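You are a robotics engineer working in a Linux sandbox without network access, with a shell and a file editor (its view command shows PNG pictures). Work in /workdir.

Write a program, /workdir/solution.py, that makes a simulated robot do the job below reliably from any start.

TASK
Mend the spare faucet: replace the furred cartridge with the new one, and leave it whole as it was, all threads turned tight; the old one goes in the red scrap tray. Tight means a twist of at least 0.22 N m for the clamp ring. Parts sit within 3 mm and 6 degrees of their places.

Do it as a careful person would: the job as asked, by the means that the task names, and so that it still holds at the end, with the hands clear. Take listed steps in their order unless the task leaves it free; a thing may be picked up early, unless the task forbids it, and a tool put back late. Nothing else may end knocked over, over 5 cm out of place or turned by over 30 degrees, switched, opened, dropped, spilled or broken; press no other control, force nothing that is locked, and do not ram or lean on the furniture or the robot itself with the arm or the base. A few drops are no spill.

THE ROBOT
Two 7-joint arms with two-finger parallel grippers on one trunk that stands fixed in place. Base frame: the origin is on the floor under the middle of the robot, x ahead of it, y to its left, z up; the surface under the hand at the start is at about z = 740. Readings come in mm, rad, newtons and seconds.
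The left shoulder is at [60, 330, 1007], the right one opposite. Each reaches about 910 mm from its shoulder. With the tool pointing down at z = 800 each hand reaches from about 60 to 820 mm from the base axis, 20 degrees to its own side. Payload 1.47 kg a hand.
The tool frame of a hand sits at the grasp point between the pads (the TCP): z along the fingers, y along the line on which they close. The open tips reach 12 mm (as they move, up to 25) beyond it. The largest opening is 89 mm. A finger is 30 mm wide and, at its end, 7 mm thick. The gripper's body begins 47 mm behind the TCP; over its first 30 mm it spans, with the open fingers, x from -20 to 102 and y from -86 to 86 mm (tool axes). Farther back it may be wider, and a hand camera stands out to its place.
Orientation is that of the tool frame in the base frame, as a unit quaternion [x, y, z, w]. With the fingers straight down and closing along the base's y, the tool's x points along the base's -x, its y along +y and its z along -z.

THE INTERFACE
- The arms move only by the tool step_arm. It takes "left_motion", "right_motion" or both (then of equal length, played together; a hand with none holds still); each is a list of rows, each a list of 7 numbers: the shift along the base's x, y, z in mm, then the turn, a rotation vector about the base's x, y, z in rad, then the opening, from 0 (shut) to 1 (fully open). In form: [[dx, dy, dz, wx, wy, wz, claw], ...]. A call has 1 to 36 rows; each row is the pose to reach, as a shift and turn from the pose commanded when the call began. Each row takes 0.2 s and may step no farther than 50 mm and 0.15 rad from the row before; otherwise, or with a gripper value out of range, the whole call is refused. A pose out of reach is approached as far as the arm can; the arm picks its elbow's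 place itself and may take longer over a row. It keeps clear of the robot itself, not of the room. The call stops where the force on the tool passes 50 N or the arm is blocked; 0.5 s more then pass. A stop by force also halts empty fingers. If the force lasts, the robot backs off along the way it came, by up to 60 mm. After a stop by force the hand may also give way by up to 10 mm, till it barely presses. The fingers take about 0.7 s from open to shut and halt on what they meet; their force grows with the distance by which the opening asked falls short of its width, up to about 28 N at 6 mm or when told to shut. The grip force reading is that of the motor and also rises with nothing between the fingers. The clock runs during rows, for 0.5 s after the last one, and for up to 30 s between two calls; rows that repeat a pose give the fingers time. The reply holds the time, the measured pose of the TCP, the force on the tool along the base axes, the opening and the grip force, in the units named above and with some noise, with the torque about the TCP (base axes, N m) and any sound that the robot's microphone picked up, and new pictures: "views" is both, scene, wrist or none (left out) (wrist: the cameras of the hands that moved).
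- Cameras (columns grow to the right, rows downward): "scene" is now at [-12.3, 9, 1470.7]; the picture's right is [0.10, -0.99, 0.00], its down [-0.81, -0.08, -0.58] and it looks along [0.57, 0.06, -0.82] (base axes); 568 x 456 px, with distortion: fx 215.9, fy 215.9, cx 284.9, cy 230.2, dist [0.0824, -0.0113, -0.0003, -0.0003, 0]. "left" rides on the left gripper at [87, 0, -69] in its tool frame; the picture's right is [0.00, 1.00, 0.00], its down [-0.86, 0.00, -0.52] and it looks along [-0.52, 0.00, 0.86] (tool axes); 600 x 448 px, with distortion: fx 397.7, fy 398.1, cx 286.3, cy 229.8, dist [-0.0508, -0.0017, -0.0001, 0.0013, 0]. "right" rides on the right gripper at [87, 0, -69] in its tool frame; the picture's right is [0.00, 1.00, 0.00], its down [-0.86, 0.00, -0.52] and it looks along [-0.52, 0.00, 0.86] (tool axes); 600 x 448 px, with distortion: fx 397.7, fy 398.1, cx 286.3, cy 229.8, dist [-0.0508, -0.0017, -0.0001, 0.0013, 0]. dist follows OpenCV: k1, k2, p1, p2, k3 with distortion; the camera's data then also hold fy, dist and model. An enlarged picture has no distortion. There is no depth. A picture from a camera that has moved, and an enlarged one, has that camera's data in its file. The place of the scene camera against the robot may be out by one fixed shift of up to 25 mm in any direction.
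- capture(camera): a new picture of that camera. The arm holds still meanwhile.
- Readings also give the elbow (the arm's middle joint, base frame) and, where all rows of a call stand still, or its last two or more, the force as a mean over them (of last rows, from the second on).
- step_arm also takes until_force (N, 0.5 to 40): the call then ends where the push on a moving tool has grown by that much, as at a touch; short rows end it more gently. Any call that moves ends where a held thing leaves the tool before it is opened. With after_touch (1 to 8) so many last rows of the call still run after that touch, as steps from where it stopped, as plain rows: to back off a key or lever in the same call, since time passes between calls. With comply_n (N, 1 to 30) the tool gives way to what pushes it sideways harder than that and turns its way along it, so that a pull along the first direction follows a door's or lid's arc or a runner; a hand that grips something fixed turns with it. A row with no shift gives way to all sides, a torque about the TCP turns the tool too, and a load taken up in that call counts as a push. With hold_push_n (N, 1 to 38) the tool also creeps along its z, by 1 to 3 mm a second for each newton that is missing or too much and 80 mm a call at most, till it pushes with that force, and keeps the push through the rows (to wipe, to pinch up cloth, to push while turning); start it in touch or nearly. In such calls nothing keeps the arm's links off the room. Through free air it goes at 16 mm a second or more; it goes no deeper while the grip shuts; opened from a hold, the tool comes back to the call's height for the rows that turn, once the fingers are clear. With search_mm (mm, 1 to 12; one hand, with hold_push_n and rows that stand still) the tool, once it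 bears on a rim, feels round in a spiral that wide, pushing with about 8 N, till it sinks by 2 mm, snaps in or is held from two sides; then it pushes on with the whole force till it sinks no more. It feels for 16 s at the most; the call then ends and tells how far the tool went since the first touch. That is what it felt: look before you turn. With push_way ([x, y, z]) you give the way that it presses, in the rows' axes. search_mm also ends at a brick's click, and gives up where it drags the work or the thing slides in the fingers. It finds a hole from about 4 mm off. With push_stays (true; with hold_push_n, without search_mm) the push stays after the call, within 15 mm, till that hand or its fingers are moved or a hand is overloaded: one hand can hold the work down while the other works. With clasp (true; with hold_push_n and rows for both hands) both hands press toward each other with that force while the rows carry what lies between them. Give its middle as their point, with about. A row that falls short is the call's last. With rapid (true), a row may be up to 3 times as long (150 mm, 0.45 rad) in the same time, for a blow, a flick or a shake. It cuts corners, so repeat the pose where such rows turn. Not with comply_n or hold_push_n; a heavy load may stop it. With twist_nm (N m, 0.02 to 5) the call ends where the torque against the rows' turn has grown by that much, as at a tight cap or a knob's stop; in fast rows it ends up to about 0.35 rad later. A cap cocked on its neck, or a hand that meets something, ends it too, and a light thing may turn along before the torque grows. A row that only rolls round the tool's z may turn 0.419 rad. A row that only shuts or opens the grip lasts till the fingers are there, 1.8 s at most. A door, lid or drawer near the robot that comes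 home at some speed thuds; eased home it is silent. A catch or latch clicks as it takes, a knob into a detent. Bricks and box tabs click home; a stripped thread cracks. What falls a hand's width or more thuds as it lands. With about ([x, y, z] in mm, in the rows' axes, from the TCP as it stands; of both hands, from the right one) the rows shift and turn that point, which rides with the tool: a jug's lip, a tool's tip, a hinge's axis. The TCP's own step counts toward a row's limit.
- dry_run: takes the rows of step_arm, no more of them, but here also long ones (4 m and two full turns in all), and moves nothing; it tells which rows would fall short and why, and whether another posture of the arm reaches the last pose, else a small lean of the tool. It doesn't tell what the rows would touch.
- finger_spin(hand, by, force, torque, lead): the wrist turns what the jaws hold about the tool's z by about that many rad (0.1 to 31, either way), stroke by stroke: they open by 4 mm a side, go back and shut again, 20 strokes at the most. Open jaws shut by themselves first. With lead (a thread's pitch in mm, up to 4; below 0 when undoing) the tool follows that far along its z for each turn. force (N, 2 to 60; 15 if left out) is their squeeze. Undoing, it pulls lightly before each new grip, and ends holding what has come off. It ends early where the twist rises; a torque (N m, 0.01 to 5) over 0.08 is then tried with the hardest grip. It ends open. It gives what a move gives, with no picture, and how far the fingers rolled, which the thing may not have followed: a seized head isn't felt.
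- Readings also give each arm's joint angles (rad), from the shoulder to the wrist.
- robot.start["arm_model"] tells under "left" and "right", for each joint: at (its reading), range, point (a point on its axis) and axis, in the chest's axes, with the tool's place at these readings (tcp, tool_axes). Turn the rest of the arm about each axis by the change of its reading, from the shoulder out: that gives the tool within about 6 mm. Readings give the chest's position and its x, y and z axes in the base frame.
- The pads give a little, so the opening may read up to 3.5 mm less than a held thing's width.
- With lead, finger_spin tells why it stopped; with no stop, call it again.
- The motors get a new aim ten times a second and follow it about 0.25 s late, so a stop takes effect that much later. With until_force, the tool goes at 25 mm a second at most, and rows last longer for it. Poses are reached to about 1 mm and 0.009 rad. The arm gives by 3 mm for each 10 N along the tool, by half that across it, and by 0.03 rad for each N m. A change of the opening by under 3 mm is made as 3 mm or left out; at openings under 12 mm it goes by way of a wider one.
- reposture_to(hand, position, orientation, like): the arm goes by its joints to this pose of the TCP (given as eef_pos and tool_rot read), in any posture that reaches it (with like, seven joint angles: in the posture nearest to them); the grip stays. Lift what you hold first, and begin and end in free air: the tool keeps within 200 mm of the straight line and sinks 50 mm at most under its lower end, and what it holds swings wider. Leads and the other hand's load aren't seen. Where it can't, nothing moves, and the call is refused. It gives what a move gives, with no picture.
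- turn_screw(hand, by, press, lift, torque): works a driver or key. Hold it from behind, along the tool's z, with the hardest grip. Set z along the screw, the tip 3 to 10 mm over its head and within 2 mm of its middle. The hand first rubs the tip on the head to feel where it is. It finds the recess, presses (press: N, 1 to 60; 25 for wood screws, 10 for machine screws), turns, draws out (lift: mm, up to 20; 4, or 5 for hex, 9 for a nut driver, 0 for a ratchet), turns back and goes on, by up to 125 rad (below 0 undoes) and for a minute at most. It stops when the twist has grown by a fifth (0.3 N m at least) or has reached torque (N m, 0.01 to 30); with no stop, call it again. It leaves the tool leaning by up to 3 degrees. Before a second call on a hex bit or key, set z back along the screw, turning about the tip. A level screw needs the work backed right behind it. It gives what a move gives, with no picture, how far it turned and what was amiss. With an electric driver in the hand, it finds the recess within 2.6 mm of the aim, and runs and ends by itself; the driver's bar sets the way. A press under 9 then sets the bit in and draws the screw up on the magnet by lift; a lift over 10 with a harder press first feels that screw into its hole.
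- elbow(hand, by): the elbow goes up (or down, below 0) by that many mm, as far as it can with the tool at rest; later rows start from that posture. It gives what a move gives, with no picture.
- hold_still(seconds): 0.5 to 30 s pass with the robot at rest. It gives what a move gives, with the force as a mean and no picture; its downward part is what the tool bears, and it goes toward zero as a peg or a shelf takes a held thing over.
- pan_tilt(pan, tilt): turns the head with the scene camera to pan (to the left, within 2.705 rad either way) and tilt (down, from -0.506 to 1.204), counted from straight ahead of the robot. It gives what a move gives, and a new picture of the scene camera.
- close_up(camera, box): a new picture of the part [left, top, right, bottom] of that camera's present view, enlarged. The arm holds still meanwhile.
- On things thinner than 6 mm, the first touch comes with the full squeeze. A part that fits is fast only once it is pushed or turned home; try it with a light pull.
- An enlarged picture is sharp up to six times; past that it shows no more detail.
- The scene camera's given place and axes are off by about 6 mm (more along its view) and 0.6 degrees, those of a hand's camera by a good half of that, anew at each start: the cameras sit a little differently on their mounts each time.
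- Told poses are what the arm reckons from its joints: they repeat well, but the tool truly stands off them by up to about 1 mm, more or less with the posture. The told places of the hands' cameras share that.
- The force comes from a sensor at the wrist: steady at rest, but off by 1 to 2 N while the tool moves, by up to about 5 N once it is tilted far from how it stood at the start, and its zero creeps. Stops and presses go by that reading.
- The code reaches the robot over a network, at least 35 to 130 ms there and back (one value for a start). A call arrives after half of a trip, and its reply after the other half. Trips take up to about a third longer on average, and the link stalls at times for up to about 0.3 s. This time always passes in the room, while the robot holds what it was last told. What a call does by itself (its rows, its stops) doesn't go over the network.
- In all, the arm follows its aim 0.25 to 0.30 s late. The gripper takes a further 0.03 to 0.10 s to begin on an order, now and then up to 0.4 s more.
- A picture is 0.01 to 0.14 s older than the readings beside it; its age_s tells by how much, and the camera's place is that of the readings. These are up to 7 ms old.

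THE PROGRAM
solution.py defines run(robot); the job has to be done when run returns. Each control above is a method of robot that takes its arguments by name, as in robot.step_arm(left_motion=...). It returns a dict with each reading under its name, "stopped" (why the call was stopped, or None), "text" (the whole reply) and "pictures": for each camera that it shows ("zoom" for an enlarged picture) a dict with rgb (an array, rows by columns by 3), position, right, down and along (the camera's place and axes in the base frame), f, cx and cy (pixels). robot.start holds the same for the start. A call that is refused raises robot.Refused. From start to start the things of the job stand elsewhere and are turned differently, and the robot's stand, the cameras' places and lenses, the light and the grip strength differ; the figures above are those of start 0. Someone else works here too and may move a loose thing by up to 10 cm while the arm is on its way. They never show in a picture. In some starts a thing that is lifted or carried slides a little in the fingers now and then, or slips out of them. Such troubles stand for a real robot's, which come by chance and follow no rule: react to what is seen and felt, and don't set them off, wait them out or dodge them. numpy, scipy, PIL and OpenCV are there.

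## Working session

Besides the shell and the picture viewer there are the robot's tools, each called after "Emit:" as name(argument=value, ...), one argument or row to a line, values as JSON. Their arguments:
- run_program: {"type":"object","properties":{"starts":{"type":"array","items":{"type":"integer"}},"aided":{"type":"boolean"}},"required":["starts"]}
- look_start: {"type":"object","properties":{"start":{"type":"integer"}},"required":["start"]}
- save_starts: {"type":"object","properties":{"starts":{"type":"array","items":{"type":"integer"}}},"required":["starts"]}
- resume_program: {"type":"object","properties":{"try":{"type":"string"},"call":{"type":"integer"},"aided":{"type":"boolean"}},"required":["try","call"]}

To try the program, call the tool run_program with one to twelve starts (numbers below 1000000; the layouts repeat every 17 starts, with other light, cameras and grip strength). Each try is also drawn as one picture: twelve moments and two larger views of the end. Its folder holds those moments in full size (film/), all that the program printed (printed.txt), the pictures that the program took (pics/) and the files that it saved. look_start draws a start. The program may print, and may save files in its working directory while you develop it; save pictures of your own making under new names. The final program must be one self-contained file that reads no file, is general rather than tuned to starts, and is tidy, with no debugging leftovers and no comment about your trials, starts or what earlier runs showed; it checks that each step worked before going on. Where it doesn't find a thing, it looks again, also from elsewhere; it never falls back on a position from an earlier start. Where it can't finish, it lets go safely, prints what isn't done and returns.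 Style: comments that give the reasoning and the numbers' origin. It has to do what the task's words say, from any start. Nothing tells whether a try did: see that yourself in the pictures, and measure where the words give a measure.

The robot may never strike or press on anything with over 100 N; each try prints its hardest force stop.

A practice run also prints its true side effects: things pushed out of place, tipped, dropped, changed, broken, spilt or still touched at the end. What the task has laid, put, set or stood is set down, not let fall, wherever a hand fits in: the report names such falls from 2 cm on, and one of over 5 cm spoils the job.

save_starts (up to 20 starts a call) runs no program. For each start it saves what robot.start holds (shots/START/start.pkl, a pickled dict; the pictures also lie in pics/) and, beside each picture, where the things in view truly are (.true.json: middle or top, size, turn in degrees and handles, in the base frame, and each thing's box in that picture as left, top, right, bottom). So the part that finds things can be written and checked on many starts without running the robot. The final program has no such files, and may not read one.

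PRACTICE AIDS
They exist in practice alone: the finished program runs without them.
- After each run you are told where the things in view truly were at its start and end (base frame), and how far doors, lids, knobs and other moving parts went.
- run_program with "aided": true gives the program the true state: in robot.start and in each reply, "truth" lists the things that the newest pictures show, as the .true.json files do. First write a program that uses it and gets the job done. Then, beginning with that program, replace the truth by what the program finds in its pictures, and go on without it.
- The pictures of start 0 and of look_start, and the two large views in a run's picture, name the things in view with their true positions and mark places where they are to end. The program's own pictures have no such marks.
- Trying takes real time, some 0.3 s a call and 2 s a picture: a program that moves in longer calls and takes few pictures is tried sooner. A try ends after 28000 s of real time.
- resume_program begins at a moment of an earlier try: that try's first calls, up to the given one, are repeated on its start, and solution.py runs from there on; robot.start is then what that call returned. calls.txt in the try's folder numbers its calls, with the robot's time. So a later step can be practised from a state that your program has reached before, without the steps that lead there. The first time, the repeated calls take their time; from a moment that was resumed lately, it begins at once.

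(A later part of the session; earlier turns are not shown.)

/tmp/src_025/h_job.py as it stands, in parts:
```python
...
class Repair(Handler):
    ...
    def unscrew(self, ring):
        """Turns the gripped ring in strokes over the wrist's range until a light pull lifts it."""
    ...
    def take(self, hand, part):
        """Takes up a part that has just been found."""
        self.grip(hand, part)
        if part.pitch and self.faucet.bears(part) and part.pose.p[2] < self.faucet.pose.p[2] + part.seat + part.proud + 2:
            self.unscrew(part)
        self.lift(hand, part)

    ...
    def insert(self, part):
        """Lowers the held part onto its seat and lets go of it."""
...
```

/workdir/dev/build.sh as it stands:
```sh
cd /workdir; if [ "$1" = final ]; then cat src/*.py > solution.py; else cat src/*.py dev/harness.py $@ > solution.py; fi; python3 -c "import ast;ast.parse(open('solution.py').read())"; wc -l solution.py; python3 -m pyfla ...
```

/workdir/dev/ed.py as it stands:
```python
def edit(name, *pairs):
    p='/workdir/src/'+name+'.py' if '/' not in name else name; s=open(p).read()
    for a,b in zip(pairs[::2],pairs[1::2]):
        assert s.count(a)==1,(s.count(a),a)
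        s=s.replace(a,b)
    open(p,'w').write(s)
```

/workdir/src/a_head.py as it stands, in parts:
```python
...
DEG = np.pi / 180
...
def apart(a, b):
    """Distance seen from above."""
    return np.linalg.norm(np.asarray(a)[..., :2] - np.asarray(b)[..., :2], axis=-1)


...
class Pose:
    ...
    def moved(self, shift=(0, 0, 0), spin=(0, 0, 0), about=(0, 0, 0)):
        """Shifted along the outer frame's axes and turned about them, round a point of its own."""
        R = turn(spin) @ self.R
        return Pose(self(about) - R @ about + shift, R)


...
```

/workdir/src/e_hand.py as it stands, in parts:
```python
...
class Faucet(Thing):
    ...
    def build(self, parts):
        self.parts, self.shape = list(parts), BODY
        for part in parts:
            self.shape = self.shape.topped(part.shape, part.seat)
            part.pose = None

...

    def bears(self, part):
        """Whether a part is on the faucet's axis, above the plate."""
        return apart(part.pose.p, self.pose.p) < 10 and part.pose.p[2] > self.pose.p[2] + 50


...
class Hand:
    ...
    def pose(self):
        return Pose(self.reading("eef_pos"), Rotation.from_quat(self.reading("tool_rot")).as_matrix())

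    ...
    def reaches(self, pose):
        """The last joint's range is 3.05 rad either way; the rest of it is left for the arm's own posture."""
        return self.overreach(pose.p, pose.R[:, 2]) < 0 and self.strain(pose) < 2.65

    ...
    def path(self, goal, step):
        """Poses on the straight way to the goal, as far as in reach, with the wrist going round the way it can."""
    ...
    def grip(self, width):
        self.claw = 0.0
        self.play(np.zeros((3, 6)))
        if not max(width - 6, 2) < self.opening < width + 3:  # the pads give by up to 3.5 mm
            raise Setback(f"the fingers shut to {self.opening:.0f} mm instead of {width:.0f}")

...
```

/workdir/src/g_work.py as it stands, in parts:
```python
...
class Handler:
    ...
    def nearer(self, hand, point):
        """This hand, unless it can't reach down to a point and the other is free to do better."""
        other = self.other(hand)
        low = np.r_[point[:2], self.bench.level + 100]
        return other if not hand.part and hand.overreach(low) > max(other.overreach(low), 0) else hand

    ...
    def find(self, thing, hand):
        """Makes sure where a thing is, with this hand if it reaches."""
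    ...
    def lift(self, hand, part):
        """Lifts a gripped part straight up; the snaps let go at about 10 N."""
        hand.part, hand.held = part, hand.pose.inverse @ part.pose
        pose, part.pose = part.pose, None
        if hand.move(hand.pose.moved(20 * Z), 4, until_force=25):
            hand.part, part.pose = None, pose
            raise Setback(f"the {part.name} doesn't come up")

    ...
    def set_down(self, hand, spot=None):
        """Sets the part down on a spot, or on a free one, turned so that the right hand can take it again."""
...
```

```bash
cd /workdir; cat src/f_bench.py src/h_job.py
```

```text
# ------------------------------------------------------------------------------------------- table

CELL = 2  # mm
CELLS = grid(np.arange(150, 1050, CELL), np.arange(-800, 800, CELL), [0]).reshape(450, 800, 3)  # all within reach


def cells_of(points):
    index = ((points[..., :2] - CELLS[0, 0, :2]) / CELL + 0.5).astype(int).clip(0, np.subtract(CELLS.shape[:2], 1))
    return index[..., 0], index[..., 1]


def room(mask):
    """For each cell of a mask, the distance to the nearest one outside it."""
    return CELL * cv2.distanceTransform(mask.astype(np.uint8), cv2.DIST_L2, 5).clip(0, 1e4)


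def patches(mask):
    """The connected parts of a mask, the largest first."""
    count, labels, stats, _ = cv2.connectedComponentsWithStats(mask.astype(np.uint8))
    return [labels == k for k in sorted(range(1, count), key=lambda k: -stats[k, cv2.CC_STAT_AREA])[:8]]


class Bench:
    """The table from above, as the scene camera shows it."""

    def __init__(self, link):
        self.link = link
        self.level = 740.0        # roughly, until it has been touched
        self.shift = np.zeros(3)  # by which things appear displaced in the scene camera
        self.first = None         # the picture that later ones are compared with
        self.free = self.table = np.zeros(CELLS.shape[:2], bool)

    def look(self, anchor=None):
        """Takes a new picture. On an anchor, a thing that a hand has just seen, the camera's error is measured."""
        self.view = View(self.link("pan_tilt", pan=0.0, tilt=0.95)["pictures"]["scene"])
        if anchor:
            across = spread(-48, 48, 3)  # 25 mm of fixed shift, and the mount's play seen from 0.9 m
            for seen in peaks(self.view, anchor.shape, [anchor.pose], grid(across, across, [0]), 3, 1):
                self.shift, self.first = seen.p - anchor.pose.p, None
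        self.rgb = self.view.sample(self.view.rgb, CELLS + self.level * Z + self.shift)
        self.first = self.rgb if self.first is None else self.first
        self.chart()

    def chart(self):
        """The free top is made of large areas without edges, and the table is their hull."""
        shade = np.log(cv2.GaussianBlur(self.rgb.astype(np.float32), (0, 0), 2) + 15)
        slope = np.hypot(*np.gradient(shade, CELL, axis=(0, 1))).max(axis=2)
        # The limit is a step of 9 % under that blur. Areas are larger than a tray and don't connect through chinks.
        areas = [area for area in patches(room(slope < 0.009) > 14) if area.sum() * CELL ** 2 > 200 ** 2]
        if not areas:
            raise Setback("no table is in sight")
        ahead = apart(CELLS, (600, 0)) < 400
        tone = np.median(shade[max(areas, key=lambda area: area[ahead].sum())])
        self.free = room(~np.any([area for area in areas if abs(np.median(shade[area]) - tone) < 0.4], axis=0)) < 20
        hull = cv2.convexHull(cv2.findNonZero(self.free.astype(np.uint8)))
        self.table = cv2.fillConvexPoly(np.zeros(self.free.shape, np.uint8), hull, 1) > 0

    def places(self, mask, step):
        """Points of the table top within a mask, about a step apart."""
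        every = slice(None, None, round(step / CELL))
        return CELLS[every, every][(mask & self.table)[every, every]] + self.level * Z

    def poses_of(self, shape, yaws):
        """Where a large thing may stand, the likeliest place first."""
        middle = np.array([650, 0, self.level])
        shifts = self.places(room(self.free) < 20, 8) + self.shift - middle
        near = grid(spread(-8, 8, 2), spread(-8, 8, 2), [0])
        rough = peaks(self.view, shape, [Pose(middle, turn(yaw * Z)) for yaw in yaws], shifts, 8, 4)
        rough.sort(key=lambda pose: -scan(self.view, shape, pose, near, 2.5).max())
        return [pose.moved(-self.shift) for pose in rough]

    def hints(self, thing):
        """Where the picture suggests a thing: the faucet by its lines, others by their colour or by a change."""
        if isinstance(thing, Faucet):
            return [pose.p for pose in self.poses_of(thing.shape, spread(-np.pi, np.pi, 4 * DEG))]
        change = cv2.GaussianBlur(cv2.absdiff(self.rgb, self.first).max(axis=2), (0, 0), 3)
        mask = change > 0.15 * np.median(self.rgb[self.free]) if thing.hue is None else coloured(self.rgb, thing.hue)
        return [CELLS[patch].mean(axis=0) + self.level * Z for patch in patches(room(mask & self.table) > 4)]


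# ----------------------------------------------------------------------------------------- the job

class Repair(Handler):
    def __init__(self, robot):
        super().__init__(robot)
        # Seats and resting heights were measured by touch. The cartridge is held by its neck, over the bore's rim.
        cartridge = dict(shape=CARTRIDGE, rests=(ON_FOOT, ON_SIDE), width=25, tips=38, handle=(0, 0, 17), seat=66)
        any_way = (ON_FOOT, ON_TOP, ON_SIDE)
        self.old = Part("furred cartridge", hue=BRASS, **cartridge)
        self.new = Part("new cartridge", hue=BLUE, **cartridge)
        self.ring = Part("clamp ring", RING, BRASS, any_way, width=47, handle=(0, 0, 8), seat=90, proud=4, pitch=1.5)
        self.dome = Part("dome cover", DOME, None, any_way, width=54, handle=(0, 0, 10), seat=88, proud=1.5, press=31)
        self.lever = Part("lever", LEVER, None, LEVER_RESTS, width=38, handle=(56, 0, 21), seat=124, proud=1, press=0)
        self.tray = Thing("scrap tray", TRAY, RED)
        self.things += [self.old, self.new, self.ring, self.dome, self.lever, self.tray]
        self.faucet.build([self.old, self.ring, self.dome, self.lever])

    def steps(self):
        parts = (self.lever, self.dome, self.ring)
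        return ([("find the faucet", self.survey),
                 ("find the new cartridge", partial(self.find, self.new, self.right))]
                + [(f"take off the {part.name}", partial(self.take_off, part)) for part in (*parts, self.old)]
                + [("put the furred cartridge in the scrap tray", self.scrap)]
                + [(f"fit the {part.name}", partial(self.mount, part)) for part in (self.new, *parts[::-1])]
                + [("see that the furred cartridge is still in the tray", self.scrap),
                   ("take the hands away", partial(self.go_home, *self.hands))])

    def insist(self, step):
        """Every step begins by looking at how things stand, so after a setback it can simply be begun again."""
        for self.setbacks in range(7):
            try:
                if self.setbacks:
                    self.link("hold_still", seconds=2)  # what has fallen comes to rest
                    self.regroup()
                step()
                return True
            except Setback as setback:
                print("Setback:", setback)
        return False

    def let_go(self):
        """Leaves the hands empty and clear; if no place is found for a part, it is set down where it is."""
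        if not self.insist(self.regroup):
            for hand in self.hands:
                with suppress(Setback):
                    if hand.part:
                        hand.feel(hand.pose.at_height(self.bench.level))
                    hand.open(hand.opening + SPARE)
                    hand.back_off()

    # ---- getting to know the place

    def survey(self):
        self.view_table()
        self.find(self.faucet, self.right)
        self.touch_table()
        self.calibrate_right()
        self.find(self.faucet, self.right)
        self.calibrate_left()
        self.view_table(anchor=self.faucet)

    def touch_table(self):
        hand, bench = self.right, self.bench
        spots = bench.places(bench.free, 10)
        gaps = np.minimum(room(bench.free), room(self.relief(CELL) < bench.level + 50) - 70)[cells_of(spots)]
        spot = spots[np.argmax(np.minimum(gaps, 80) - np.maximum(hand.overreach(spots) + 50, 0)
                               - 0.05 * apart(spots, self.faucet.spot) + self.whim(len(spots)))]
        goal = Pose(spot + tip_reach(0) * Z, facing(hand.usual))
        self.travel(hand, goal.moved(30 * Z))
        hand.open(0)
        if not hand.feel(goal.moved(-25 * Z)):
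            raise Setback("the table isn't where it was expected")
        # The arm gives by 0.3 mm for each newton.
        bench.level = hand.pose.p[2] - tip_reach(0) + 0.3 * hand.reading("ft_force")[2]
        self.faucet.pose = self.faucet.pose.at_height(bench.level)

    def sight_lever(self, hand, pose):
        """The lever on the faucet, as an uncalibrated camera sees it from this pose of the hand."""
        self.hover(hand, pose)
        lever = self.faucet.pose.moved(self.lever.seat * Z)
        view = hand.look(lever(LEVER.middle), 65)
        sighting = settle(view, LEVER, [lever], 2 * hand.doubt, hand.doubt + 4, Z)
        if not self.lever.is_in(view, sighting):
            raise Setback("the lever isn't on the faucet where it was seen")
        return view, sighting.pose

    def calibrate_right(self):
        """Views from opposite sides show the camera's shift, views from near and far its turn."""
        hand, top = self.right, self.faucet.pose(self.faucet.shape.cloud[:, 2].max() * Z)
        views = [(0, (0, 0, 60)), (0, (50, 20, 150)), (np.pi, (-40, 25, 150)), (np.pi, (0, 0, 60))]
        seen = [self.sight_lever(hand, Pose(top + shift, facing(hand.usual + about))) for about, shift in views]
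        correction, misfit = camera_correction(*zip(*seen), self.bench.level + self.lever.seat)
        if misfit > 0.7:  # three times the usual
            raise Setback("the views of the lever don't agree")
        hand.correction, hand.doubt = correction, 0

    def calibrate_left(self):
        """The left hand needs less precision; one look at the lever, whose place is now known, will do."""
        hand, lever = self.left, self.faucet.pose((self.lever.seat * Z))
        view, seen = self.sight_lever(hand, Pose(lever + (-20, 90, 100), facing(-hand.usual)))
        hand.correction, hand.doubt = hand.correction.moved((lever - seen.p) @ view.told.R), 0

    # ---- taking apart

    def regrip(self, ring, centre, wrist):
        """Takes the ring afresh, about its axis, with the last joint at this angle."""
        hand = self.right
        hand.open(ring.width + 17)
        hand.spin(hand.wrist - wrist)
        hand.move(Pose(centre, facing(hand.heading)))
        hand.grip(ring.width)

    def unscrew(self, ring):
        """Turns the gripped ring in strokes over the wrist's range until a light pull lifts it."""
        hand, centre, rise = self.right, self.right.pose.p, ring.pitch * 4.9 / (2 * np.pi)
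        for _ in range(7):  # the thread has about three turns, which take four strokes
            self.regrip(ring, centre, 2.4)
            if hand.spin(4.9, rise, 0.3, twist_nm=0.9):
                raise Setback("the clamp ring doesn't turn")
            centre = centre + rise * Z
            if not hand.move(hand.pose.moved(8 * Z), 1, until_force=5):
                ring.pose = Pose(hand.pose.p - ring.grasp().p, ring.pose.R)
                return
        raise Setback("the clamp ring doesn't come off")

    def take(self, hand, part):
        """Takes up a part that has just been found."""
        self.grip(hand, part)
        if part.pitch and self.faucet.bears(part) and part.pose.p[2] < self.faucet.pose.p[2] + part.seat + part.proud + 2:
            self.unscrew(part)
        self.lift(hand, part)

    def take_off(self, part):
        if part in self.faucet.parts:
            self.find(self.faucet, self.right)
            self.faucet.build(self.faucet.parts[:-1])
            part.pose = self.faucet.pose.moved(part.seat * Z)
        self.find(part, self.right)
        if self.faucet.bears(part):  # else it has slipped off, and is taken from where it lies when it is needed
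            self.take(self.right, part)
            self.set_down(self.right)

    def fetch(self, hand, part, suits):
        """Ends with the part in this hand in a way that suits; each round that doesn't leaves it better placed."""
        for _ in range(5):
            self.find(part, hand)
            holder = self.nearer(hand, part.pose(part.shape.middle))
            self.take(holder, part)
            if holder is hand and suits():
                return
            if holder is hand and (hand.pose @ hand.held).tilt > np.pi / 4 and self.hand_over():
                holder = self.left
            self.set_down(holder)
        raise Setback(f"no good hold was found on the {part.name}")

    def scrapped(self):
        """Looks whether the furred cartridge is in the tray, clear of its walls' tops."""
        self.find(self.tray, self.left)
        self.find(self.old, self.left)
        x, y, z = self.tray.pose.inverse(self.old.pose(CARTRIDGE.cloud)).T
        return abs(x.mean()) < 60 and abs(y.mean()) < 70 and z.min() < 10

    def scrap(self):
        if not self.scrapped():
            self.fetch(self.left, self.old, lambda: True)
            self.set_down(self.left, self.tray.pose(4 * Z))
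            if not self.scrapped():
                raise Setback("the furred cartridge isn't in the tray")

    # ---- building up

    def holds_well(self):
        """Whether the right hand has its part about in the grasp by which it is mounted."""
        hand = self.right
        grasp = hand.held.inverse
        straight = hand.part.shape.round or abs(attitude(grasp.R)[0]) < 20 * DEG
        return straight and grasp.R[2, 2] < -np.cos(12 * DEG) and apart(grasp(15 * Z), (0, 0)) < 8

    def insert(self, part):
        """Lowers the held part onto its seat and lets go of it."""
        hand, faucet = self.right, self.faucet
        self.travel(hand, hand.pose)
        self.find(faucet, hand)
        seat = faucet.pose((part.seat + part.proud) * Z)
        goal, seen = self.bring(hand, lambda: Pose(seat, self.axes_to_rest(hand, faucet.pose.yaw)))
        if not seen or not self.holds_well():
            raise Setback(f"the {part.name} has shifted in the fingers")
        self.link.snapped = False
        hand.feel(goal.moved(-4 * Z))
        # Heights are seen to 2 mm. The clearances are 0.5 to 1.5 mm, and a rim holds a part up by 5 mm or more.
        if hand.pose.p[2] > goal.p[2] + 3.5:
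            hand.play(np.zeros((3, 6)), hold_push_n=8, search_mm=3, push_way=[0, 0, -1])
        if hand.pose.p[2] > goal.p[2] + 3.5:
            raise Setback(f"the {part.name} doesn't go down to its seat")
        part.pose = hand.pose @ hand.held
        hand.open(part.width + SPARE)

    def tighten(self, ring):
        """Screws the ring down until the twist rises, then by small steps to well over the 0.22 N m asked for."""
        hand = self.right
        centre = self.faucet.pose((ring.seat + ring.proud) * Z) + ring.grasp().p
        drop = ring.pitch * 4.4 / (2 * np.pi)
        for stroke in range(9):
            self.regrip(ring, centre - min(stroke * drop, ring.proud - 1) * Z, -2.4)
            if hand.spin(-4.4, -drop - 1, 0.2, twist_nm=0.15):  # 1 mm more presses it into the thread with 3 N
                firm = 0
                for _ in range(12):
                    hand.spin(-0.04)
                    firm += hand.reading("torque")[2] > 0.38  # a reading is good to 0.1, so two are wanted
                    if firm == 2:
                        hand.open(ring.width + 17)
                        return
        raise Setback("the clamp ring doesn't get tight")

    def press(self, part):
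        """Presses a part home with the finger tips on its top, as it would slide through a grip."""
        hand = self.right
        top = part.seat + part.proud + part.shape.cloud[:, 2].max()
        goal = Pose(self.faucet.pose((top + tip_reach(part.press)) * Z), facing(hand.heading))
        hand.move(goal.moved(8 * Z), 10)
        hand.open(part.press)
        hand.feel(goal.moved(-5 * Z))
        for force in (26, 32):  # push fits take up to 24 N
            if not self.link.snapped:
                hand.play(np.zeros((10, 6)), hold_push_n=force)
        hand.back_off()
        if not self.link.snapped:
            raise Setback(f"the {part.name} wasn't heard to snap on")

    def inspect(self, part):
        """Checks a part against its seat, with some margin to the 6 degrees that are allowed."""
        part.pose = seat = self.faucet.pose.moved(part.seat * Z)
        self.find(part, self.right)
        off = seat.inverse @ part.pose
        if np.linalg.norm(off.p) > 3 or off.tilt > 5 * DEG or not part.shape.round and abs(off.yaw) > 3.5 * DEG:
            raise Setback(f"the {part.name} doesn't sit right")

    def mount(self, part):
        self.fetch(self.right, part, self.holds_well)
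        self.insert(part)
        if part.pitch:
            self.tighten(part)
        if part.press is not None:
            self.press(part)
        self.inspect(part)
        self.faucet.build(self.faucet.parts + [part])


def run(robot):
    repair = Repair(robot)
    steps = repair.steps()
    while steps and repair.insist(steps[0][1]):
        del steps[0]
    if steps:
        repair.let_go()
        print("Not done:", "; ".join(name for name, _ in steps))
```

```bash
cd /workdir; cat src/g_work.py
```

```text
# ---------------------------------------------------------------------------------------- handling

CLEAR = 20    # mm kept round and under a travelling hand and its part
SPARE = 22    # by which the fingers open wider than a part
LIFTED = 205  # height of the TCP over the table at which an empty hand clears the whole faucet


def headroom(cloud, pose, relief):
    points = pose(cloud)
    return (points[:, 2] - relief[cells_of(points)]).min()


class Handler:
    """Finds, takes, carries and sets down things on the table round the faucet."""

    def __init__(self, robot):
        self.link = Link(robot)
        self.left, self.right = self.hands = Hand(self.link, "left"), Hand(self.link, "right")
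        self.bench = Bench(self.link)
        self.faucet = Faucet("faucet", BODY)
        self.leaflet = Thing("leaflet", LEAFLET)
        self.things = [self.faucet, self.leaflet]
        self.setbacks = 0  # in the present step
        self.random = np.random.default_rng(0)

    def whim(self, count=None):
        """A random cost, so that after a setback the same choice isn't made again."""
        return self.random.uniform(0, 40 * self.setbacks, count)

    def other(self, hand):
        return self.right if hand is self.left else self.left

    # ---- moving

    def relief(self, margin, without=None, clutter=0):
        """Heights of the known things, grown by a margin; other things on the table count as so high."""
        heights = np.where(self.bench.free, 0, clutter).astype(np.float32) + np.float32(self.bench.level)
        for thing in self.things:
            if thing.pose and thing is not without:
                points = thing.pose(thing.shape.cloud)
                np.maximum.at(heights, cells_of(points), points[:, 2])
        return cv2.dilate(heights, cv2.getStructuringElement(cv2.MORPH_ELLIPSE, (2 * (margin // CELL) + 1,) * 2))

    def travel(self, hand, goal):
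        """Up, across and down to a pose, or to as low over it as is clear. Parts are carried low."""
        if goal is not hand.home:
            self.go_home(self.other(hand))
        relief, cloud = self.relief(CLEAR, clutter=30), hand.cloud(hand.opening)  # the trays are at most 30 high
        if hand.part:
            cloud = np.vstack([cloud, hand.held(hand.part.shape.cloud)])

        def lowest(pose):
            return pose.p[2] + CLEAR - headroom(cloud, pose, relief)

        start = hand.pose
        cruise = max(map(lowest, [start] + hand.path(goal, 15)))
        if not hand.part and apart(start.p, goal.p) > 60:  # the faucet may not stand where it was seen
            cruise = max(cruise, self.bench.level + LIFTED)
        over, end = (goal.at_height(max(goal.p[2], z)) for z in (cruise, lowest(goal)))
        if start.p[2] < cruise - 2:
            hand.move(start.at_height(cruise), 10 if hand.part else 25)
        hand.move(over, 22 if hand.part else 40)
        if end.p[2] < over.p[2] - 2:
            if not hand.part:
                hand.move(end, 25)
            elif hand.move(end, 5, until_force=5):
                raise Setback(f"something is in the way under the {hand.part.name}")

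    def go_home(self, *hands):
        for hand in hands:
            if apart(hand.pose.p, hand.home.p) > 20:
                self.travel(hand, hand.home)
                hand.straighten()

    def hover(self, hand, pose):
        """Brings an open hand, or one with a part, as near to a pose as it can, to look from there."""
        if not hand.part and hand.claw < 1:
            self.travel(hand, hand.pose)
            hand.open(89)
        self.travel(hand, hand.drawn_in(pose))

    def view_table(self, anchor=None):
        self.go_home(*self.hands)
        self.bench.look(anchor)
        poses = self.bench.poses_of(LEAFLET, spread(-40, 40, 2.5) * DEG)  # it faces the reader
        self.leaflet.pose = poses[0] if poses else None

    # ---- finding

    def look(self, hand, thing, point, radius):
        """A picture for finding a thing in, with all else that is known to be there noted."""
        view = hand.look(point, radius)
        for other in self.things:
            pose = hand.pose @ hand.held if other is hand.part else other.pose
            if pose and other is not thing:
                view.hide(pose(other.shape.cloud))
        return view

    def may_lie(self, hand, thing, pose):
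        """Nothing lies in the table, in another thing, or behind the leaflet, whose print can suggest anything."""
        points = pose(thing.shape.cloud[::5])
        x, y, _ = self.leaflet.pose.inverse(pose(thing.shape.middle)) if self.leaflet.pose else -X
        sunk = sum(other.shape.contains(other.pose.inverse(points)).mean()
                   for other in self.things if other.pose and other is not thing)
        return points[:, 2].min() > self.bench.level - 20 - hand.doubt and sunk < 0.25 and (x < -10 or abs(y) > 220)

    def nearer(self, hand, point):
        """This hand, unless it can't reach down to a point and the other is free to do better."""
        other = self.other(hand)
        low = np.r_[point[:2], self.bench.level + 100]
        return other if not hand.part and hand.overreach(low) > max(other.overreach(low), 0) else hand

    def confirm(self, thing, hand):
        """Measures a thing from close by. Tells whether it is at rest about where it was expected."""
        hand = self.nearer(hand, thing.pose.p)
        focus, radius = thing.focus
        top = thing.pose(thing.shape.cloud)[:, 2].max()
        # The camera stands behind the TCP and looks forward: from 35 mm farther on it sees under a held part.
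        point = np.r_[thing.pose(focus)[:2], top + max(60, 0.85 * radius)] + 35 * bool(hand.part) * level(hand.usual)
        self.hover(hand, Pose(point, facing(hand.usual)))
        for _ in range(4):  # until it is seen twice in the same place
            before, thing.spot = thing.pose, thing.pose(thing.shape.middle)
            view = self.look(hand, thing, before(focus), radius + hand.doubt)
            sighting = settle(view, thing.shape, [before], 8 + hand.doubt, 6 + hand.doubt, thing.spins)
            if not thing.is_in(view, sighting) or not self.may_lie(hand, thing, sighting.pose):
                break
            thing.pose = sighting.pose
            if np.linalg.norm(thing.pose(focus) - before(focus)) < max(3, radius / 20):
                return True
        thing.pose = None
        return False

    def guesses(self, view, thing, spot):
        """Rough poses of a thing within 130 mm of a spot: the best for each way of lying, and on the faucet."""
        shape, pitch = thing.shape, max(4, thing.shape.radius / 18)
        leaning = [turn(angle * DEG * Y) for angle in (30, 60, 120, 150)] if shape.round else []  # against something
        for rest in [*thing.rests, *leaning]:
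            yield from peaks(view, shape, thing.turned(thing.resting(rest, spot), pitch), disc(130, pitch), pitch, 3)
        if isinstance(thing, Part) and apart(spot, self.faucet.pose.p) < 130:
            seat = self.faucet.pose.moved(thing.seat * Z)
            heights = spread(0, self.faucet.shape.cloud[:, 2].max() + 4 - thing.seat, 4)
            upright = [seat] if shape.round else [seat.moved(spin=a * Z) for a in spread(0, 2 * np.pi, 4 * DEG)]
            yield from peaks(view, shape, upright, disc(6, 3, heights), 3, 3)
            if shape.round:  # it may hang askew on the stem or stick in the bore's mouth
                yield from peaks(view, shape, thing.tipped(seat, 60, 12), disc(27, 3, heights), 3, 6)

    def search(self, thing, hand, spot, heading):
        """Looks round a spot from above, and then at the likeliest places there enlarged."""
        hand = self.nearer(hand, spot)
        spot = np.r_[spot[:2], self.bench.level]
        # From this height the middle of the picture lies 75 mm ahead of the TCP, and the fingers hide its far corners.
        height = LIFTED + 80 * isinstance(thing, Faucet)
        self.hover(hand, Pose(spot + height * Z - 25 * level(hand.usual + heading), facing(hand.usual + heading)))
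        shape, wide = thing.shape, self.look(hand, thing, spot, 300)
        rough = [settle(wide, shape, [pose], 4, 14, thing.spins)
                 for pose in self.guesses(wide, thing, spot) if thing.has_colour(wide, pose)]
        rough = [sighting.pose for sighting in sorted(rough, key=lambda s: -s.weight)
                 if sighting.weight > 0.5 and self.may_lie(hand, thing, sighting.pose)]
        for _ in range(3):
            if not rough:
                break
            place = rough[0](shape.middle)
            view = self.look(hand, thing, place, shape.radius + 25)
            best = max((settle(view, shape, thing.tipped(pose, 16, 8), 4, 12, thing.spins)
                        for pose in rough if apart(pose(shape.middle), place) < 30), key=lambda s: s.weight)
            if thing.is_in(view, best) and self.may_lie(hand, thing, best.pose):
                thing.pose = best.pose
                return True
            rough = [pose for pose in rough if apart(pose(shape.middle), place) >= 30]
        return False

    def lookouts(self, thing):
        """Spots and headings to search at: where it was, where the scene camera points, then all the table."""
        if thing.spot is not None:
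            yield from ((thing.spot, heading) for heading in (0, np.pi))
            if not any(hand.part for hand in self.hands):
                self.view_table()
        for spot in self.bench.hints(thing)[:4]:
            if not any(other.pose and apart(other.pose(other.shape.middle), spot) < 25 for other in self.things):
                yield spot, 0
        spots = self.bench.places(np.min([hand.overreach(CELLS + self.bench.level * Z) for hand in self.hands], 0) < 0, 150)
        last = spots.mean(axis=0) if thing.spot is None else thing.spot
        for spot in sorted(spots, key=lambda spot: apart(spot, last)):
            yield spot, np.pi * (self.setbacks % 2)

    def find(self, thing, hand):
        """Makes sure where a thing is, with this hand if it reaches."""
        if thing.pose and self.confirm(thing, hand):
            return
        if isinstance(thing, Part):  # it may have fallen on the faucet, or have been moved with it
            self.find(self.faucet, self.right)
        for spot, heading in self.lookouts(thing):
            if self.search(thing, hand, spot, heading) and self.confirm(thing, hand):
                return
        raise Setback(f"the {thing.name} is nowhere to be seen")

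    def measure(self, hand):
        """Finds how the part sits in the fingers, where it may have slid and tipped. Tells whether it was seen."""
        part, tool = hand.part, hand.pose
        pose = tool @ hand.held
        view = self.look(hand, part, pose(part.shape.middle), part.shape.radius + 20)
        pads = hand.held.inverse(15 * Z)
        poses = [pose.moved(spin=tool.R @ (0, tip, roll), about=pads) for tip in spread(-24, 24, 4) * DEG
                 for roll in ([0] if part.shape.round else spread(-9, 9, 3) * DEG)]
        shifts = grid(spread(-12, 12, 2), (-1, 1), spread(-6, 22, 2)) @ tool.R.T
        guesses = [pose] + peaks(view, part.shape, poses, shifts, 2, 5)
        best = max((settle(view, part.shape, [guess], 2, 3, AXES) for guess in guesses), key=lambda s: s.weight)
        if part.is_in(view, best):
            hand.held = tool.inverse @ best.pose
        return part.is_in(view, best)

    # ---- taking and setting down

    def grip(self, hand, part):
        """Shuts the fingers on a part that has just been found, by the best grasp that there is room for."""
        relief, choices = self.relief(3, without=part), []
        for pose, width, cost in part.grasps(hand.usual):
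            for spare in (SPARE, SPARE / 2) if hand.reaches(pose) else ():
                lack = max(2 - headroom(hand.cloud(width + SPARE / 2, width + spare), pose, relief), 0)
                if lack < 5:
                    choices.append((cost + 15 * lack - 4 * spare + self.whim(), pose.moved(lack * Z), width, spare))
        if not choices:
            raise Setback(f"there is no room for the fingers at the {part.name}")
        _, pose, width, hand.spare = min(choices, key=lambda choice: choice[0])
        self.travel(hand, pose)
        hand.open(width + hand.spare)
        if hand.feel(pose) and hand.pose.p[2] > pose.p[2] + 3:
            raise Setback(f"the fingers met something on the way to the {part.name}")
        hand.grip(width)

    def lift(self, hand, part):
        """Lifts a gripped part straight up; the snaps let go at about 10 N."""
        hand.part, hand.held = part, hand.pose.inverse @ part.pose
        pose, part.pose = part.pose, None
        if hand.move(hand.pose.moved(20 * Z), 4, until_force=25):
            hand.part, part.pose = None, pose
            raise Setback(f"the {part.name} doesn't come up")

    def free_spot(self, hand, R):
        """Where to park the held part with these axes: near the faucet, far from the edge, with room to take it."""
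        bench, relief = self.bench, self.relief(CELL) - self.bench.level
        spots = bench.places(bench.free, 10)
        foot = hand.part.resting(R, np.zeros(3))(hand.part.shape.cloud[::50])
        gap = room(bench.free & (relief < 1))[cells_of(spots[:, None] + foot)].min(axis=1)
        # Open fingers take up 35 mm beside a part; from 50 mm up, the hand sweeps 125 mm round it.
        lack = np.maximum(45 - gap, 0) + np.maximum(135 - room(relief < 50)[cells_of(spots)], 0)
        lack += sum(np.maximum(each.overreach(spots + LIFTED * Z), 0) for each in self.hands)
        costs = 4 * lack + np.maximum(170 - room(bench.table)[cells_of(spots)], 0) + self.whim(len(spots))
        return spots[np.argmin(costs + 0.4 * apart(spots, self.faucet.spot))]

    def axes_to_rest(self, hand, aim):
        return hand.part.levelled(facing(hand.usual) @ hand.held.R, aim)

    def bring(self, hand, place):
        """Carries the part over place(), the pose it is to have, and measures it there.

        Returns the tool's pose for that place, and whether the part was seen in the fingers.
        """
        self.travel(hand, place() @ hand.held.inverse)
        seen = self.measure(hand)
        goal = place() @ hand.held.inverse
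        self.travel(hand, goal)
        return goal, seen

    def release(self, hand):
        part = hand.part
        part.pose = hand.pose @ hand.held
        hand.open(hand.opening + hand.spare)
        hand.move(hand.pose.moved(30 * Z), 10)

    def set_down(self, hand, spot=None):
        """Sets the part down on a spot, or on a free one, turned so that the right hand can take it again."""
        part, aim = hand.part, self.right.usual
        spot = self.free_spot(hand, self.axes_to_rest(hand, aim)) if spot is None else spot
        goal, seen = self.bring(hand, lambda: part.resting(self.axes_to_rest(hand, aim), spot))
        if not hand.feel(goal.moved(-8 * Z)) or hand.pose.p[2] > goal.p[2] + (5 if seen else 25):
            raise Setback(f"the {part.name} didn't touch down where it should")
        self.release(hand)

    def hand_over(self):
        """Passes the right hand's part to the left, which takes it as if it stood upright, if there is a way."""
        giver, taker, part = self.right, self.left, self.right.part
        self.travel(giver, giver.pose)
        self.measure(giver)
        meeting = (450, 40, self.bench.level + 285)  # both arms reach it with the fingers level, over all else
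        around = cKDTree(giver.held.inverse(giver.cloud(giver.opening, giver.opening + SPARE)))
        plans = []
        for heading in spread(0, 2 * np.pi, 15 * DEG) if part.shape.round else (0, np.pi):
            grasp = part.grasp(heading)
            gap = around.query(grasp(taker.cloud(part.width, part.width + SPARE)))[0].min()
            for roll in spread(0, 2 * np.pi, 15 * DEG):
                lying = Pose(meeting, turn(-np.pi / 2 * X) @ facing(roll) @ grasp.R.T)
                offer = lying @ giver.held.inverse
                strain = max(giver.strain(offer), taker.strain(lying @ grasp))
                if gap > 3 and strain < 2.8 and offer.R[:, 2] @ (0, 1, -1) > 0.85:  # it points left or down
                    plans.append((max(strain, 2) - 0.05 * min(gap, 10) + self.whim() / 200, offer, grasp))
        if not plans:
            return False
        _, offer, grasp = min(plans, key=lambda plan: plan[0])
        self.travel(giver, offer)
        self.measure(giver)
        goal = giver.pose @ giver.held @ grasp
        taker.spare = SPARE
        taker.open(part.width + SPARE)
        taker.move(goal @ Pose(-70 * Z), 30)
        if taker.feel(goal):
            raise Setback(f"the left hand met something on the way to the {part.name}")
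        taker.grip(part.width)
        held = taker.pose.inverse @ giver.pose @ giver.held
        giver.open(giver.opening + SPARE)
        taker.part, taker.held = part, held
        giver.back_off()
        return True

    def regroup(self):
        """After a setback: frees the hands, parks what they hold, and looks at the table afresh."""
        for hand in sorted(self.hands, key=lambda hand: bool(hand.part)):
            if not hand.part and hand.claw == 0:
                hand.open(hand.opening + SPARE / 2)
            if apart(hand.pose.p, hand.home.p) > 20:
                hand.back_off()
            if hand.part:
                self.set_down(hand)
        self.view_table()
```

```bash
cd /workdir; cat > /tmp/e1.py <<'E'
import sys; sys.path.insert(0,'dev')
from ed import edit
edit('h_job', '''    def take(self, hand, part):
        """Takes up a part that has just been found."""
        self.grip(hand, part)
        if part.pitch and self.faucet.bears(part) and part.pose.p[2] < self.faucet.pose.p[2] + part.seat + part.proud + 2:
            self.unscrew(part)
        self.lift(hand, part)

    def take_off(self, part):
        if part in self.faucet.parts:
            self.find(self.faucet, self.right)
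            self.faucet.build(self.faucet.parts[:-1])
            part.pose = self.faucet.pose.moved(part.seat * Z)
        self.find(part, self.right)
        if self.faucet.bears(part):  # else it has slipped off, and is taken from where it lies when it is needed
            self.take(self.right, part)
            self.set_down(self.right)
''', '''    def take(self, hand, part):
        """Finds a part and takes it up, with this hand if it reaches. Returns the hand that has it."""
        self.find(part, hand)
        hand = self.nearer(hand, part.pose(part.shape.middle))
        self.grip(hand, part)
        if part.pitch and self.faucet.seats(part):
            self.unscrew(part)
        self.lift(hand, part)
        return hand

    def take_off(self, part):
        if part in self.faucet.parts:
            self.find(self.faucet, self.right)
            self.faucet.build(self.faucet.parts[:-1])
            part.pose = self.faucet.pose.moved(part.seat * Z)
        self.set_down(self.take(self.right, part))
''', '''            self.find(part, hand)
            holder = self.nearer(hand, part.pose(part.shape.middle))
            self.take(holder, part)
            if holder is hand and suits():''', '''            holder = self.take(hand, part)
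            if holder is hand and suits():''')
edit('e_hand', '''    def bears(self, part):
        """Whether a part is on the faucet's axis, above the plate."""
        return apart(part.pose.p, self.pose.p) < 10 and part.pose.p[2] > self.pose.p[2] + 50
''', '''    def seats(self, part):
        """Whether a part is down on its seat, be it fastened or not."""
        off = self.pose.moved(part.seat * Z).inverse @ part.pose
        return apart(off.p, (0, 0)) < 5 and abs(off.p[2]) < part.proud + 3 and off.tilt < 10 * DEG
''')
E
python3 /tmp/e1.py; grep -n "bears" src/*.py dev/*.py; cat dev/inj.py; cat dev/harness.py; bash dev/build.sh final
```

```text
# ---- development only: lets parts fall in mid-carry, to practise the recovery
_play = Hand.play
_rng = [None]; _drops = {}
def _inj(self, steps, **options):
    steps = np.array(steps, float)
    if _rng[0] is None: _rng[0] = np.random.default_rng(int(abs(self.link.robot.start['right_eef_pos'][0]) * 1000) + SEED)
    g = _rng[0]
    part = self.part
    if part and not options and np.linalg.norm(steps[-1, :3]) > 30 and sum(_drops.values()) < MAXD and _drops.get(part.name, 0) < 2 and part.name in WHICH and g.random() < PROB:
        k = int(g.integers(0, len(steps)))
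        rows = [[*map(float, s), self.claw if i < k else min((self.opening + 14) / 89, 1)] for i, s in enumerate(steps[:k + 2])]
        self.link('step_arm', **{self.side + '_motion': rows})
        self.link('step_arm', **{self.side + '_motion': [[0, 0, 0, 0, 0, 0, 0.0]] * 3})
        _drops[part.name] = _drops.get(part.name, 0) + 1
        if self.opening < 2:
            self.part = None; part.spot = (self.pose @ self.held)(part.shape.middle)
            raise Setback(f"INJECTED drop of the {part.name} at {self.pose.p}")
        _p('injection caught it again'); return False
    return _play(self, steps, **options)
Hand.play = _inj
SEED, MAXD, PROB = 1, 6, 0.25
WHICH = ('lever', 'dome cover', 'clamp ring', 'furred cartridge', 'new cartridge')


# ================================================================== development harness (not in the final file)
import pickle as _pk, time as _tm, traceback as _tb, builtins as _bi
np.set_printoptions(precision=1, suppress=True, linewidth=200)
_log = open('log.txt', 'w'); _T = {}; _D = []; _R = [None]
_N = {'lever': 'faucet lever', 'faucet': 'spare faucet'}
def _p(*a):
    t = _R[0].link.now['time'] if _R[0] else 0
    _log.write(f'[{t:.0f}] ' + ' '.join(str(x) for x in a) + '\n'); _log.flush()
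def print(*a):
    _p('***', *a); _bi.print(*a)
_call = Link.__call__
def _lc(self, control, **k):
    r = _call(self, control, **k)
    for t in r.get('truth', []) or []: _T[t['name']] = t
    h = [l for l in r['text'].split('\n') if l.startswith('heard') or 'reach' in l or 'search' in l.lower()]
    if h: _p('   ', control, h)
    if r.get('stopped') and 'until_force' not in k and 'twist_nm' not in k: _p('   STOP', r['stopped'][:150])
    return r
Link.__call__ = _lc
def _err(thing, pose):
    t = _T.get(_N.get(thing.name, thing.name))
    if not t or pose is None: return ''
    if 'centre' not in t: return f"err {pose(4 * Z) - t['top']} yaw {(pose.yaw / DEG - t['yaw'] + 90) % 180 - 90:.1f}"
    m = np.array([35, 0, 50.]) if thing.name == 'faucet' else thing.shape.middle
    s = f"err {pose(m) - t['centre']} tilt {pose.tilt / DEG:.1f}/{t['tilt']}"
    return s + ('' if thing.shape.round else f" yaw {wrap(pose.yaw - t['yaw'] * DEG) / DEG:.1f}")
_Q = []
_isin = Thing.is_in
def _ii(self, view, s):
    r = _isin(self, view, s); _Q.append(f'{s.quality:.2f}/{s.count}' + ('' if r else f'!c{view.share_of(self.hue, self.shape, s.pose):.2f}')); return r
Thing.is_in = _ii
def _wrap(cls, name, after):
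    f = getattr(cls, name)
    def g(self, *a, **k):
        t0 = _tm.process_time(); n = len(_Q)
        r = f(self, *a, **k)
        _p(name, after(self, r, *a, **k), *_Q[n:], f'cpu {_tm.process_time() - t0:.1f}'); del _Q[n:]
        return r
    setattr(cls, name, g)
_wrap(Handler, 'confirm', lambda s, r, th, h: f'{th.name} {r} {th.pose.p if th.pose else ""} {_err(th, th.pose)} q {np.round(h.reading("joint angles")[:3], 1)}')
_wrap(Handler, 'search', lambda s, r, th, h, sp, hd: f'{th.name} at {sp[:2]} {hd:.0f} {r} {_err(th, th.pose)}')
_wrap(Handler, 'measure', lambda s, r, h: f'{h.part.name} {r} tcp-in-part {h.held.inverse.p} lean {180 - h.held.tilt / DEG:.1f} {_err(h.part, h.pose @ h.held)}')
_wrap(Handler, 'grip', lambda s, r, h, p: f'{h.side} {p.name} at {h.pose.p} hd {h.heading / DEG:.0f} lean {180 - h.pose.tilt / DEG:.0f} w {h.opening} spare {h.spare}')
_wrap(Handler, 'set_down', lambda s, r, h, sp=None: f'{h.side} at {h.pose.p}')
_wrap(Handler, 'hand_over', lambda s, r: f'{r}')
_wrap(Repair, 'touch_table', lambda s, r: f'{s.bench.level:.2f} at {s.right.pose.p} F {s.right.reading("ft_force")}')
_wrap(Repair, 'calibrate_right', lambda s, r: f'{s.right.correction.p}')
_wrap(Repair, 'calibrate_left', lambda s, r: f'{s.left.correction.p}')
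_wrap(Repair, 'unscrew', lambda s, r, p: f'{s.right.pose.p}')
_wrap(Repair, 'insert', lambda s, r, p: f'{p.name} off seat {s.faucet.pose.inverse(p.pose.p) - p.seat * Z}')
_wrap(Repair, 'tighten', lambda s, r, p: f'wrist {s.right.wrist}')
_wrap(Repair, 'press', lambda s, r, p: f'{p.name} {s.right.pose.p}')
def _insp(s, r, p):
    o = s.faucet.pose.moved(p.seat * Z).inverse @ p.pose
    return f'{p.name} off {o.p} tilt {o.tilt / DEG:.1f} yaw {o.yaw / DEG:.1f}'
_wrap(Repair, 'inspect', _insp)
_look = Handler.look
def _lk(self, hand, thing, point, radius):
    v = _look(self, hand, thing, point, radius)
    import sys
    _D.append(dict(tag=sys._getframe(1).f_code.co_name, name=thing.name, t=self.link.now['time'], side=hand.side, w=hand.opening,
                   tool=(hand.pose.p, hand.pose.R), corr=(hand.correction.p, hand.correction.R), depth=v.depth.astype(np.float16), point=point,
                   prior=(lambda p: p and (p.p, p.R))(hand.pose @ hand.held if thing is hand.part else thing.pose), truth=dict(_T),
                   faucet=self.faucet.pose and (self.faucet.pose.p, self.faucet.pose.R), parts=[p.name for p in self.faucet.parts],
                   pic=dict(position=v.told.p, right=v.told.R[:, 0], down=v.told.R[:, 1], along=v.told.R[:, 2], f=v.f[0], fy=v.f[1], cx=v.centre[0], cy=v.centre[1],
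                            rgb=cv2.imencode('.png', v.rgb)[1].tobytes())))
    return v
Handler.look = _lk
_init = Repair.__init__
def _ri(self, robot):
    _init(self, robot); _R[0] = self
Repair.__init__ = _ri
_run = run
def run(robot):
    try:
        (globals().get('experiment') or _run)(robot)
    except Exception:
        _p('EXC', _tb.format_exc()); _bi.print('EXC', _tb.format_exc()[-300:])
    _p('END cpu', _tm.process_time())
    _pk.dump(_D, open('data.pkl', 'wb'))
1442 solution.py
```

Emit:
run_program(
  starts=[17,18,19],
)

```text
start 17: the program crashed; ended at 9 s after 4 calls; force stops 0; side effects: none; picture: runs/026_start17/film.png
truly, at the start (base frame, mm): spare faucet middle [504.0, -70.0, 790.0], turned -104.0 degrees; new cartridge middle [416.0, -245.0, 783.0], turned -85.0 degrees; dome cover middle [513.0, -36.0, 844.0], turned -104.0 degrees; faucet lever middle [504.0, -68.0, 878.0], turned -104.0 degrees; scrap tray top [521.0, 313.0, 744.0], turned -81.0 degrees; white parts tray middle [430.0, -284.0, 747.0], turned -85.0 degrees; red scrap tray middle [521.0, 313.0, 755.0], turned -81.0 degrees
truly, at the end (base frame, mm): spare faucet middle [504.0, -70.0, 790.0], turned -104.0 degrees; new cartridge middle [416.0, -245.0, 783.0], turned -85.0 degrees; dome cover middle [513.0, -36.0, 844.0], turned -104.0 degrees; faucet lever middle [504.0, -68.0, 878.0], turned -104.0 degrees; scrap tray top [521.0, 313.0, 744.0], turned -81.0 degrees; white parts tray middle [430.0, -284.0, 747.0], turned -85.0 degrees; red scrap tray middle [521.0, 313.0, 755.0], turned -81.0 degrees
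Traceback (most recent call last):
  File "solution.py", line 1438, in run
    while steps and repair.insist(steps[0][1]):
                    ~~~~~~~~~~~~~^^^^^^^^^^^^^
  File "solution.py", line 1223, in insist
    step()
    ~~~~^^
  File "solution.py", line 1242, in survey
    self.view_table()
    ~~~~~~~~~~~~~~~^^
  File "solution.py", line 947, in view_table
    poses = self.bench.poses_of(LEAFLET, spread(-40, 40, 2.5) * DEG)  # it faces the reader
  File "solution.py", line 850, in poses_of
    rough = peaks(self.view, shape, [Pose(middle, turn(yaw * Z)) for yaw in yaws], shifts, 8, 4)
  File "solution.py", line 458, in peaks
    scores = np.array([scan(view, shape, pose, shifts, pitch) for pose in poses])
                       ~~~~^^^^^^^^^^^^^^^^^^^^^^^^^^^^^^^^^^
  File "solution.py", line 411, in scan
    found = cv2.remap(view.field(blur), view.pixels(local), None, cv2.INTER_NEAREST if blur > 2 else cv2.INTER_LINEAR)
cv2.error: OpenCV(4.12.0) /io/opencv/modules/imgproc/src/imgwarp.cpp:1821: error: (-215:Assertion failed) ((map1.type() == CV_32FC2 || map1.type() == CV_16SC2) && map2.empty()) || (map1.type() == CV_32FC1 && map2.type() == CV_32FC1) in function 'remap'

start 18: the program crashed; ended at 7 s after 3 calls; force stops 0; side effects: none; picture: runs/026_start18/film.png
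truly, at the start (base frame, mm): spare faucet middle [538.0, -5.0, 790.0], turned -65.0 degrees; new cartridge middle [537.0, -235.0, 783.0], turned -128.0 degrees; dome cover middle [523.0, 27.0, 844.0], turned -65.0 degrees; faucet lever middle [537.0, -3.0, 878.0], turned -65.0 degrees; scrap tray top [524.0, 364.0, 744.0], turned -83.0 degrees; white parts tray middle [520.0, -273.0, 747.0], turned -128.0 degrees
truly, at the end (base frame, mm): spare faucet middle [538.0, -5.0, 790.0], turned -65.0 degrees; new cartridge middle [537.0, -235.0, 783.0], turned -128.0 degrees; dome cover middle [523.0, 27.0, 844.0], turned -65.0 degrees; faucet lever middle [537.0, -3.0, 878.0], turned -65.0 degrees; scrap tray top [524.0, 364.0, 744.0], turned -83.0 degrees; red scrap tray middle [524.0, 364.0, 755.0], turned -83.0 degrees; white parts tray middle [520.0, -273.0, 747.0], turned -128.0 degrees
Traceback (most recent call last):
  File "solution.py", line 1438, in run
    while steps and repair.insist(steps[0][1]):
                    ~~~~~~~~~~~~~^^^^^^^^^^^^^
  File "solution.py", line 1223, in insist
    step()
    ~~~~^^
  File "solution.py", line 1242, in survey
    self.view_table()
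    ~~~~~~~~~~~~~~~^^
  File "solution.py", line 947, in view_table
    poses = self.bench.poses_of(LEAFLET, spread(-40, 40, 2.5) * DEG)  # it faces the reader
  File "solution.py", line 850, in poses_of
    rough = peaks(self.view, shape, [Pose(middle, turn(yaw * Z)) for yaw in yaws], shifts, 8, 4)
  File "solution.py", line 458, in peaks
    scores = np.array([scan(view, shape, pose, shifts, pitch) for pose in poses])
                       ~~~~^^^^^^^^^^^^^^^^^^^^^^^^^^^^^^^^^^
  File "solution.py", line 411, in scan
    found = cv2.remap(view.field(blur), view.pixels(local), None, cv2.INTER_NEAREST if blur > 2 else cv2.INTER_LINEAR)
cv2.error: OpenCV(4.12.0) /io/opencv/modules/imgproc/src/imgwarp.cpp:1821: error: (-215:Assertion failed) ((map1.type() == CV_32FC2 || map1.type() == CV_16SC2) && map2.empty()) || (map1.type() == CV_32FC1 && map2.type() == CV_32FC1) in function 'remap'

start 19: the program crashed; ended at 7 s after 3 calls; force stops 0; side effects: none; picture: runs/026_start19/film.png
truly, at the start (base frame, mm): spare faucet middle [630.0, -94.0, 790.0], turned -91.0 degrees; new cartridge middle [593.0, -342.0, 783.0], turned -105.0 degrees; dome cover middle [631.0, -59.0, 844.0], turned -91.0 degrees; faucet lever middle [630.0, -92.0, 878.0], turned -91.0 degrees; scrap tray top [681.0, 249.0, 744.0], turned -90.0 degrees
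truly, at the end (base frame, mm): spare faucet middle [630.0, -94.0, 790.0], turned -91.0 degrees; new cartridge middle [593.0, -342.0, 783.0], turned -105.0 degrees; dome cover middle [631.0, -59.0, 844.0], turned -91.0 degrees; faucet lever middle [630.0, -92.0, 878.0], turned -91.0 degrees; scrap tray top [681.0, 249.0, 744.0], turned -90.0 degrees; white parts tray middle [592.0, -383.0, 747.0], turned -105.0 degrees
Traceback (most recent call last):
  File "solution.py", line 1438, in run
    while steps and repair.insist(steps[0][1]):
                    ~~~~~~~~~~~~~^^^^^^^^^^^^^
  File "solution.py", line 1223, in insist
    step()
    ~~~~^^
  File "solution.py", line 1242, in survey
    self.view_table()
    ~~~~~~~~~~~~~~~^^
  File "solution.py", line 947, in view_table
    poses = self.bench.poses_of(LEAFLET, spread(-40, 40, 2.5) * DEG)  # it faces the reader
  File "solution.py", line 850, in poses_of
    rough = peaks(self.view, shape, [Pose(middle, turn(yaw * Z)) for yaw in yaws], shifts, 8, 4)
  File "solution.py", line 458, in peaks
    scores = np.array([scan(view, shape, pose, shifts, pitch) for pose in poses])
                       ~~~~^^^^^^^^^^^^^^^^^^^^^^^^^^^^^^^^^^
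  File "solution.py", line 411, in scan
    found = cv2.remap(view.field(blur), view.pixels(local), None, cv2.INTER_NEAREST if blur > 2 else cv2.INTER_LINEAR)
cv2.error: OpenCV(4.12.0) /io/opencv/modules/imgproc/src/imgwarp.cpp:1821: error: (-215:Assertion failed) ((map1.type() == CV_32FC2 || map1.type() == CV_16SC2) && map2.empty()) || (map1.type() == CV_32FC1 && map2.type() == CV_32FC1) in function 'remap'
```

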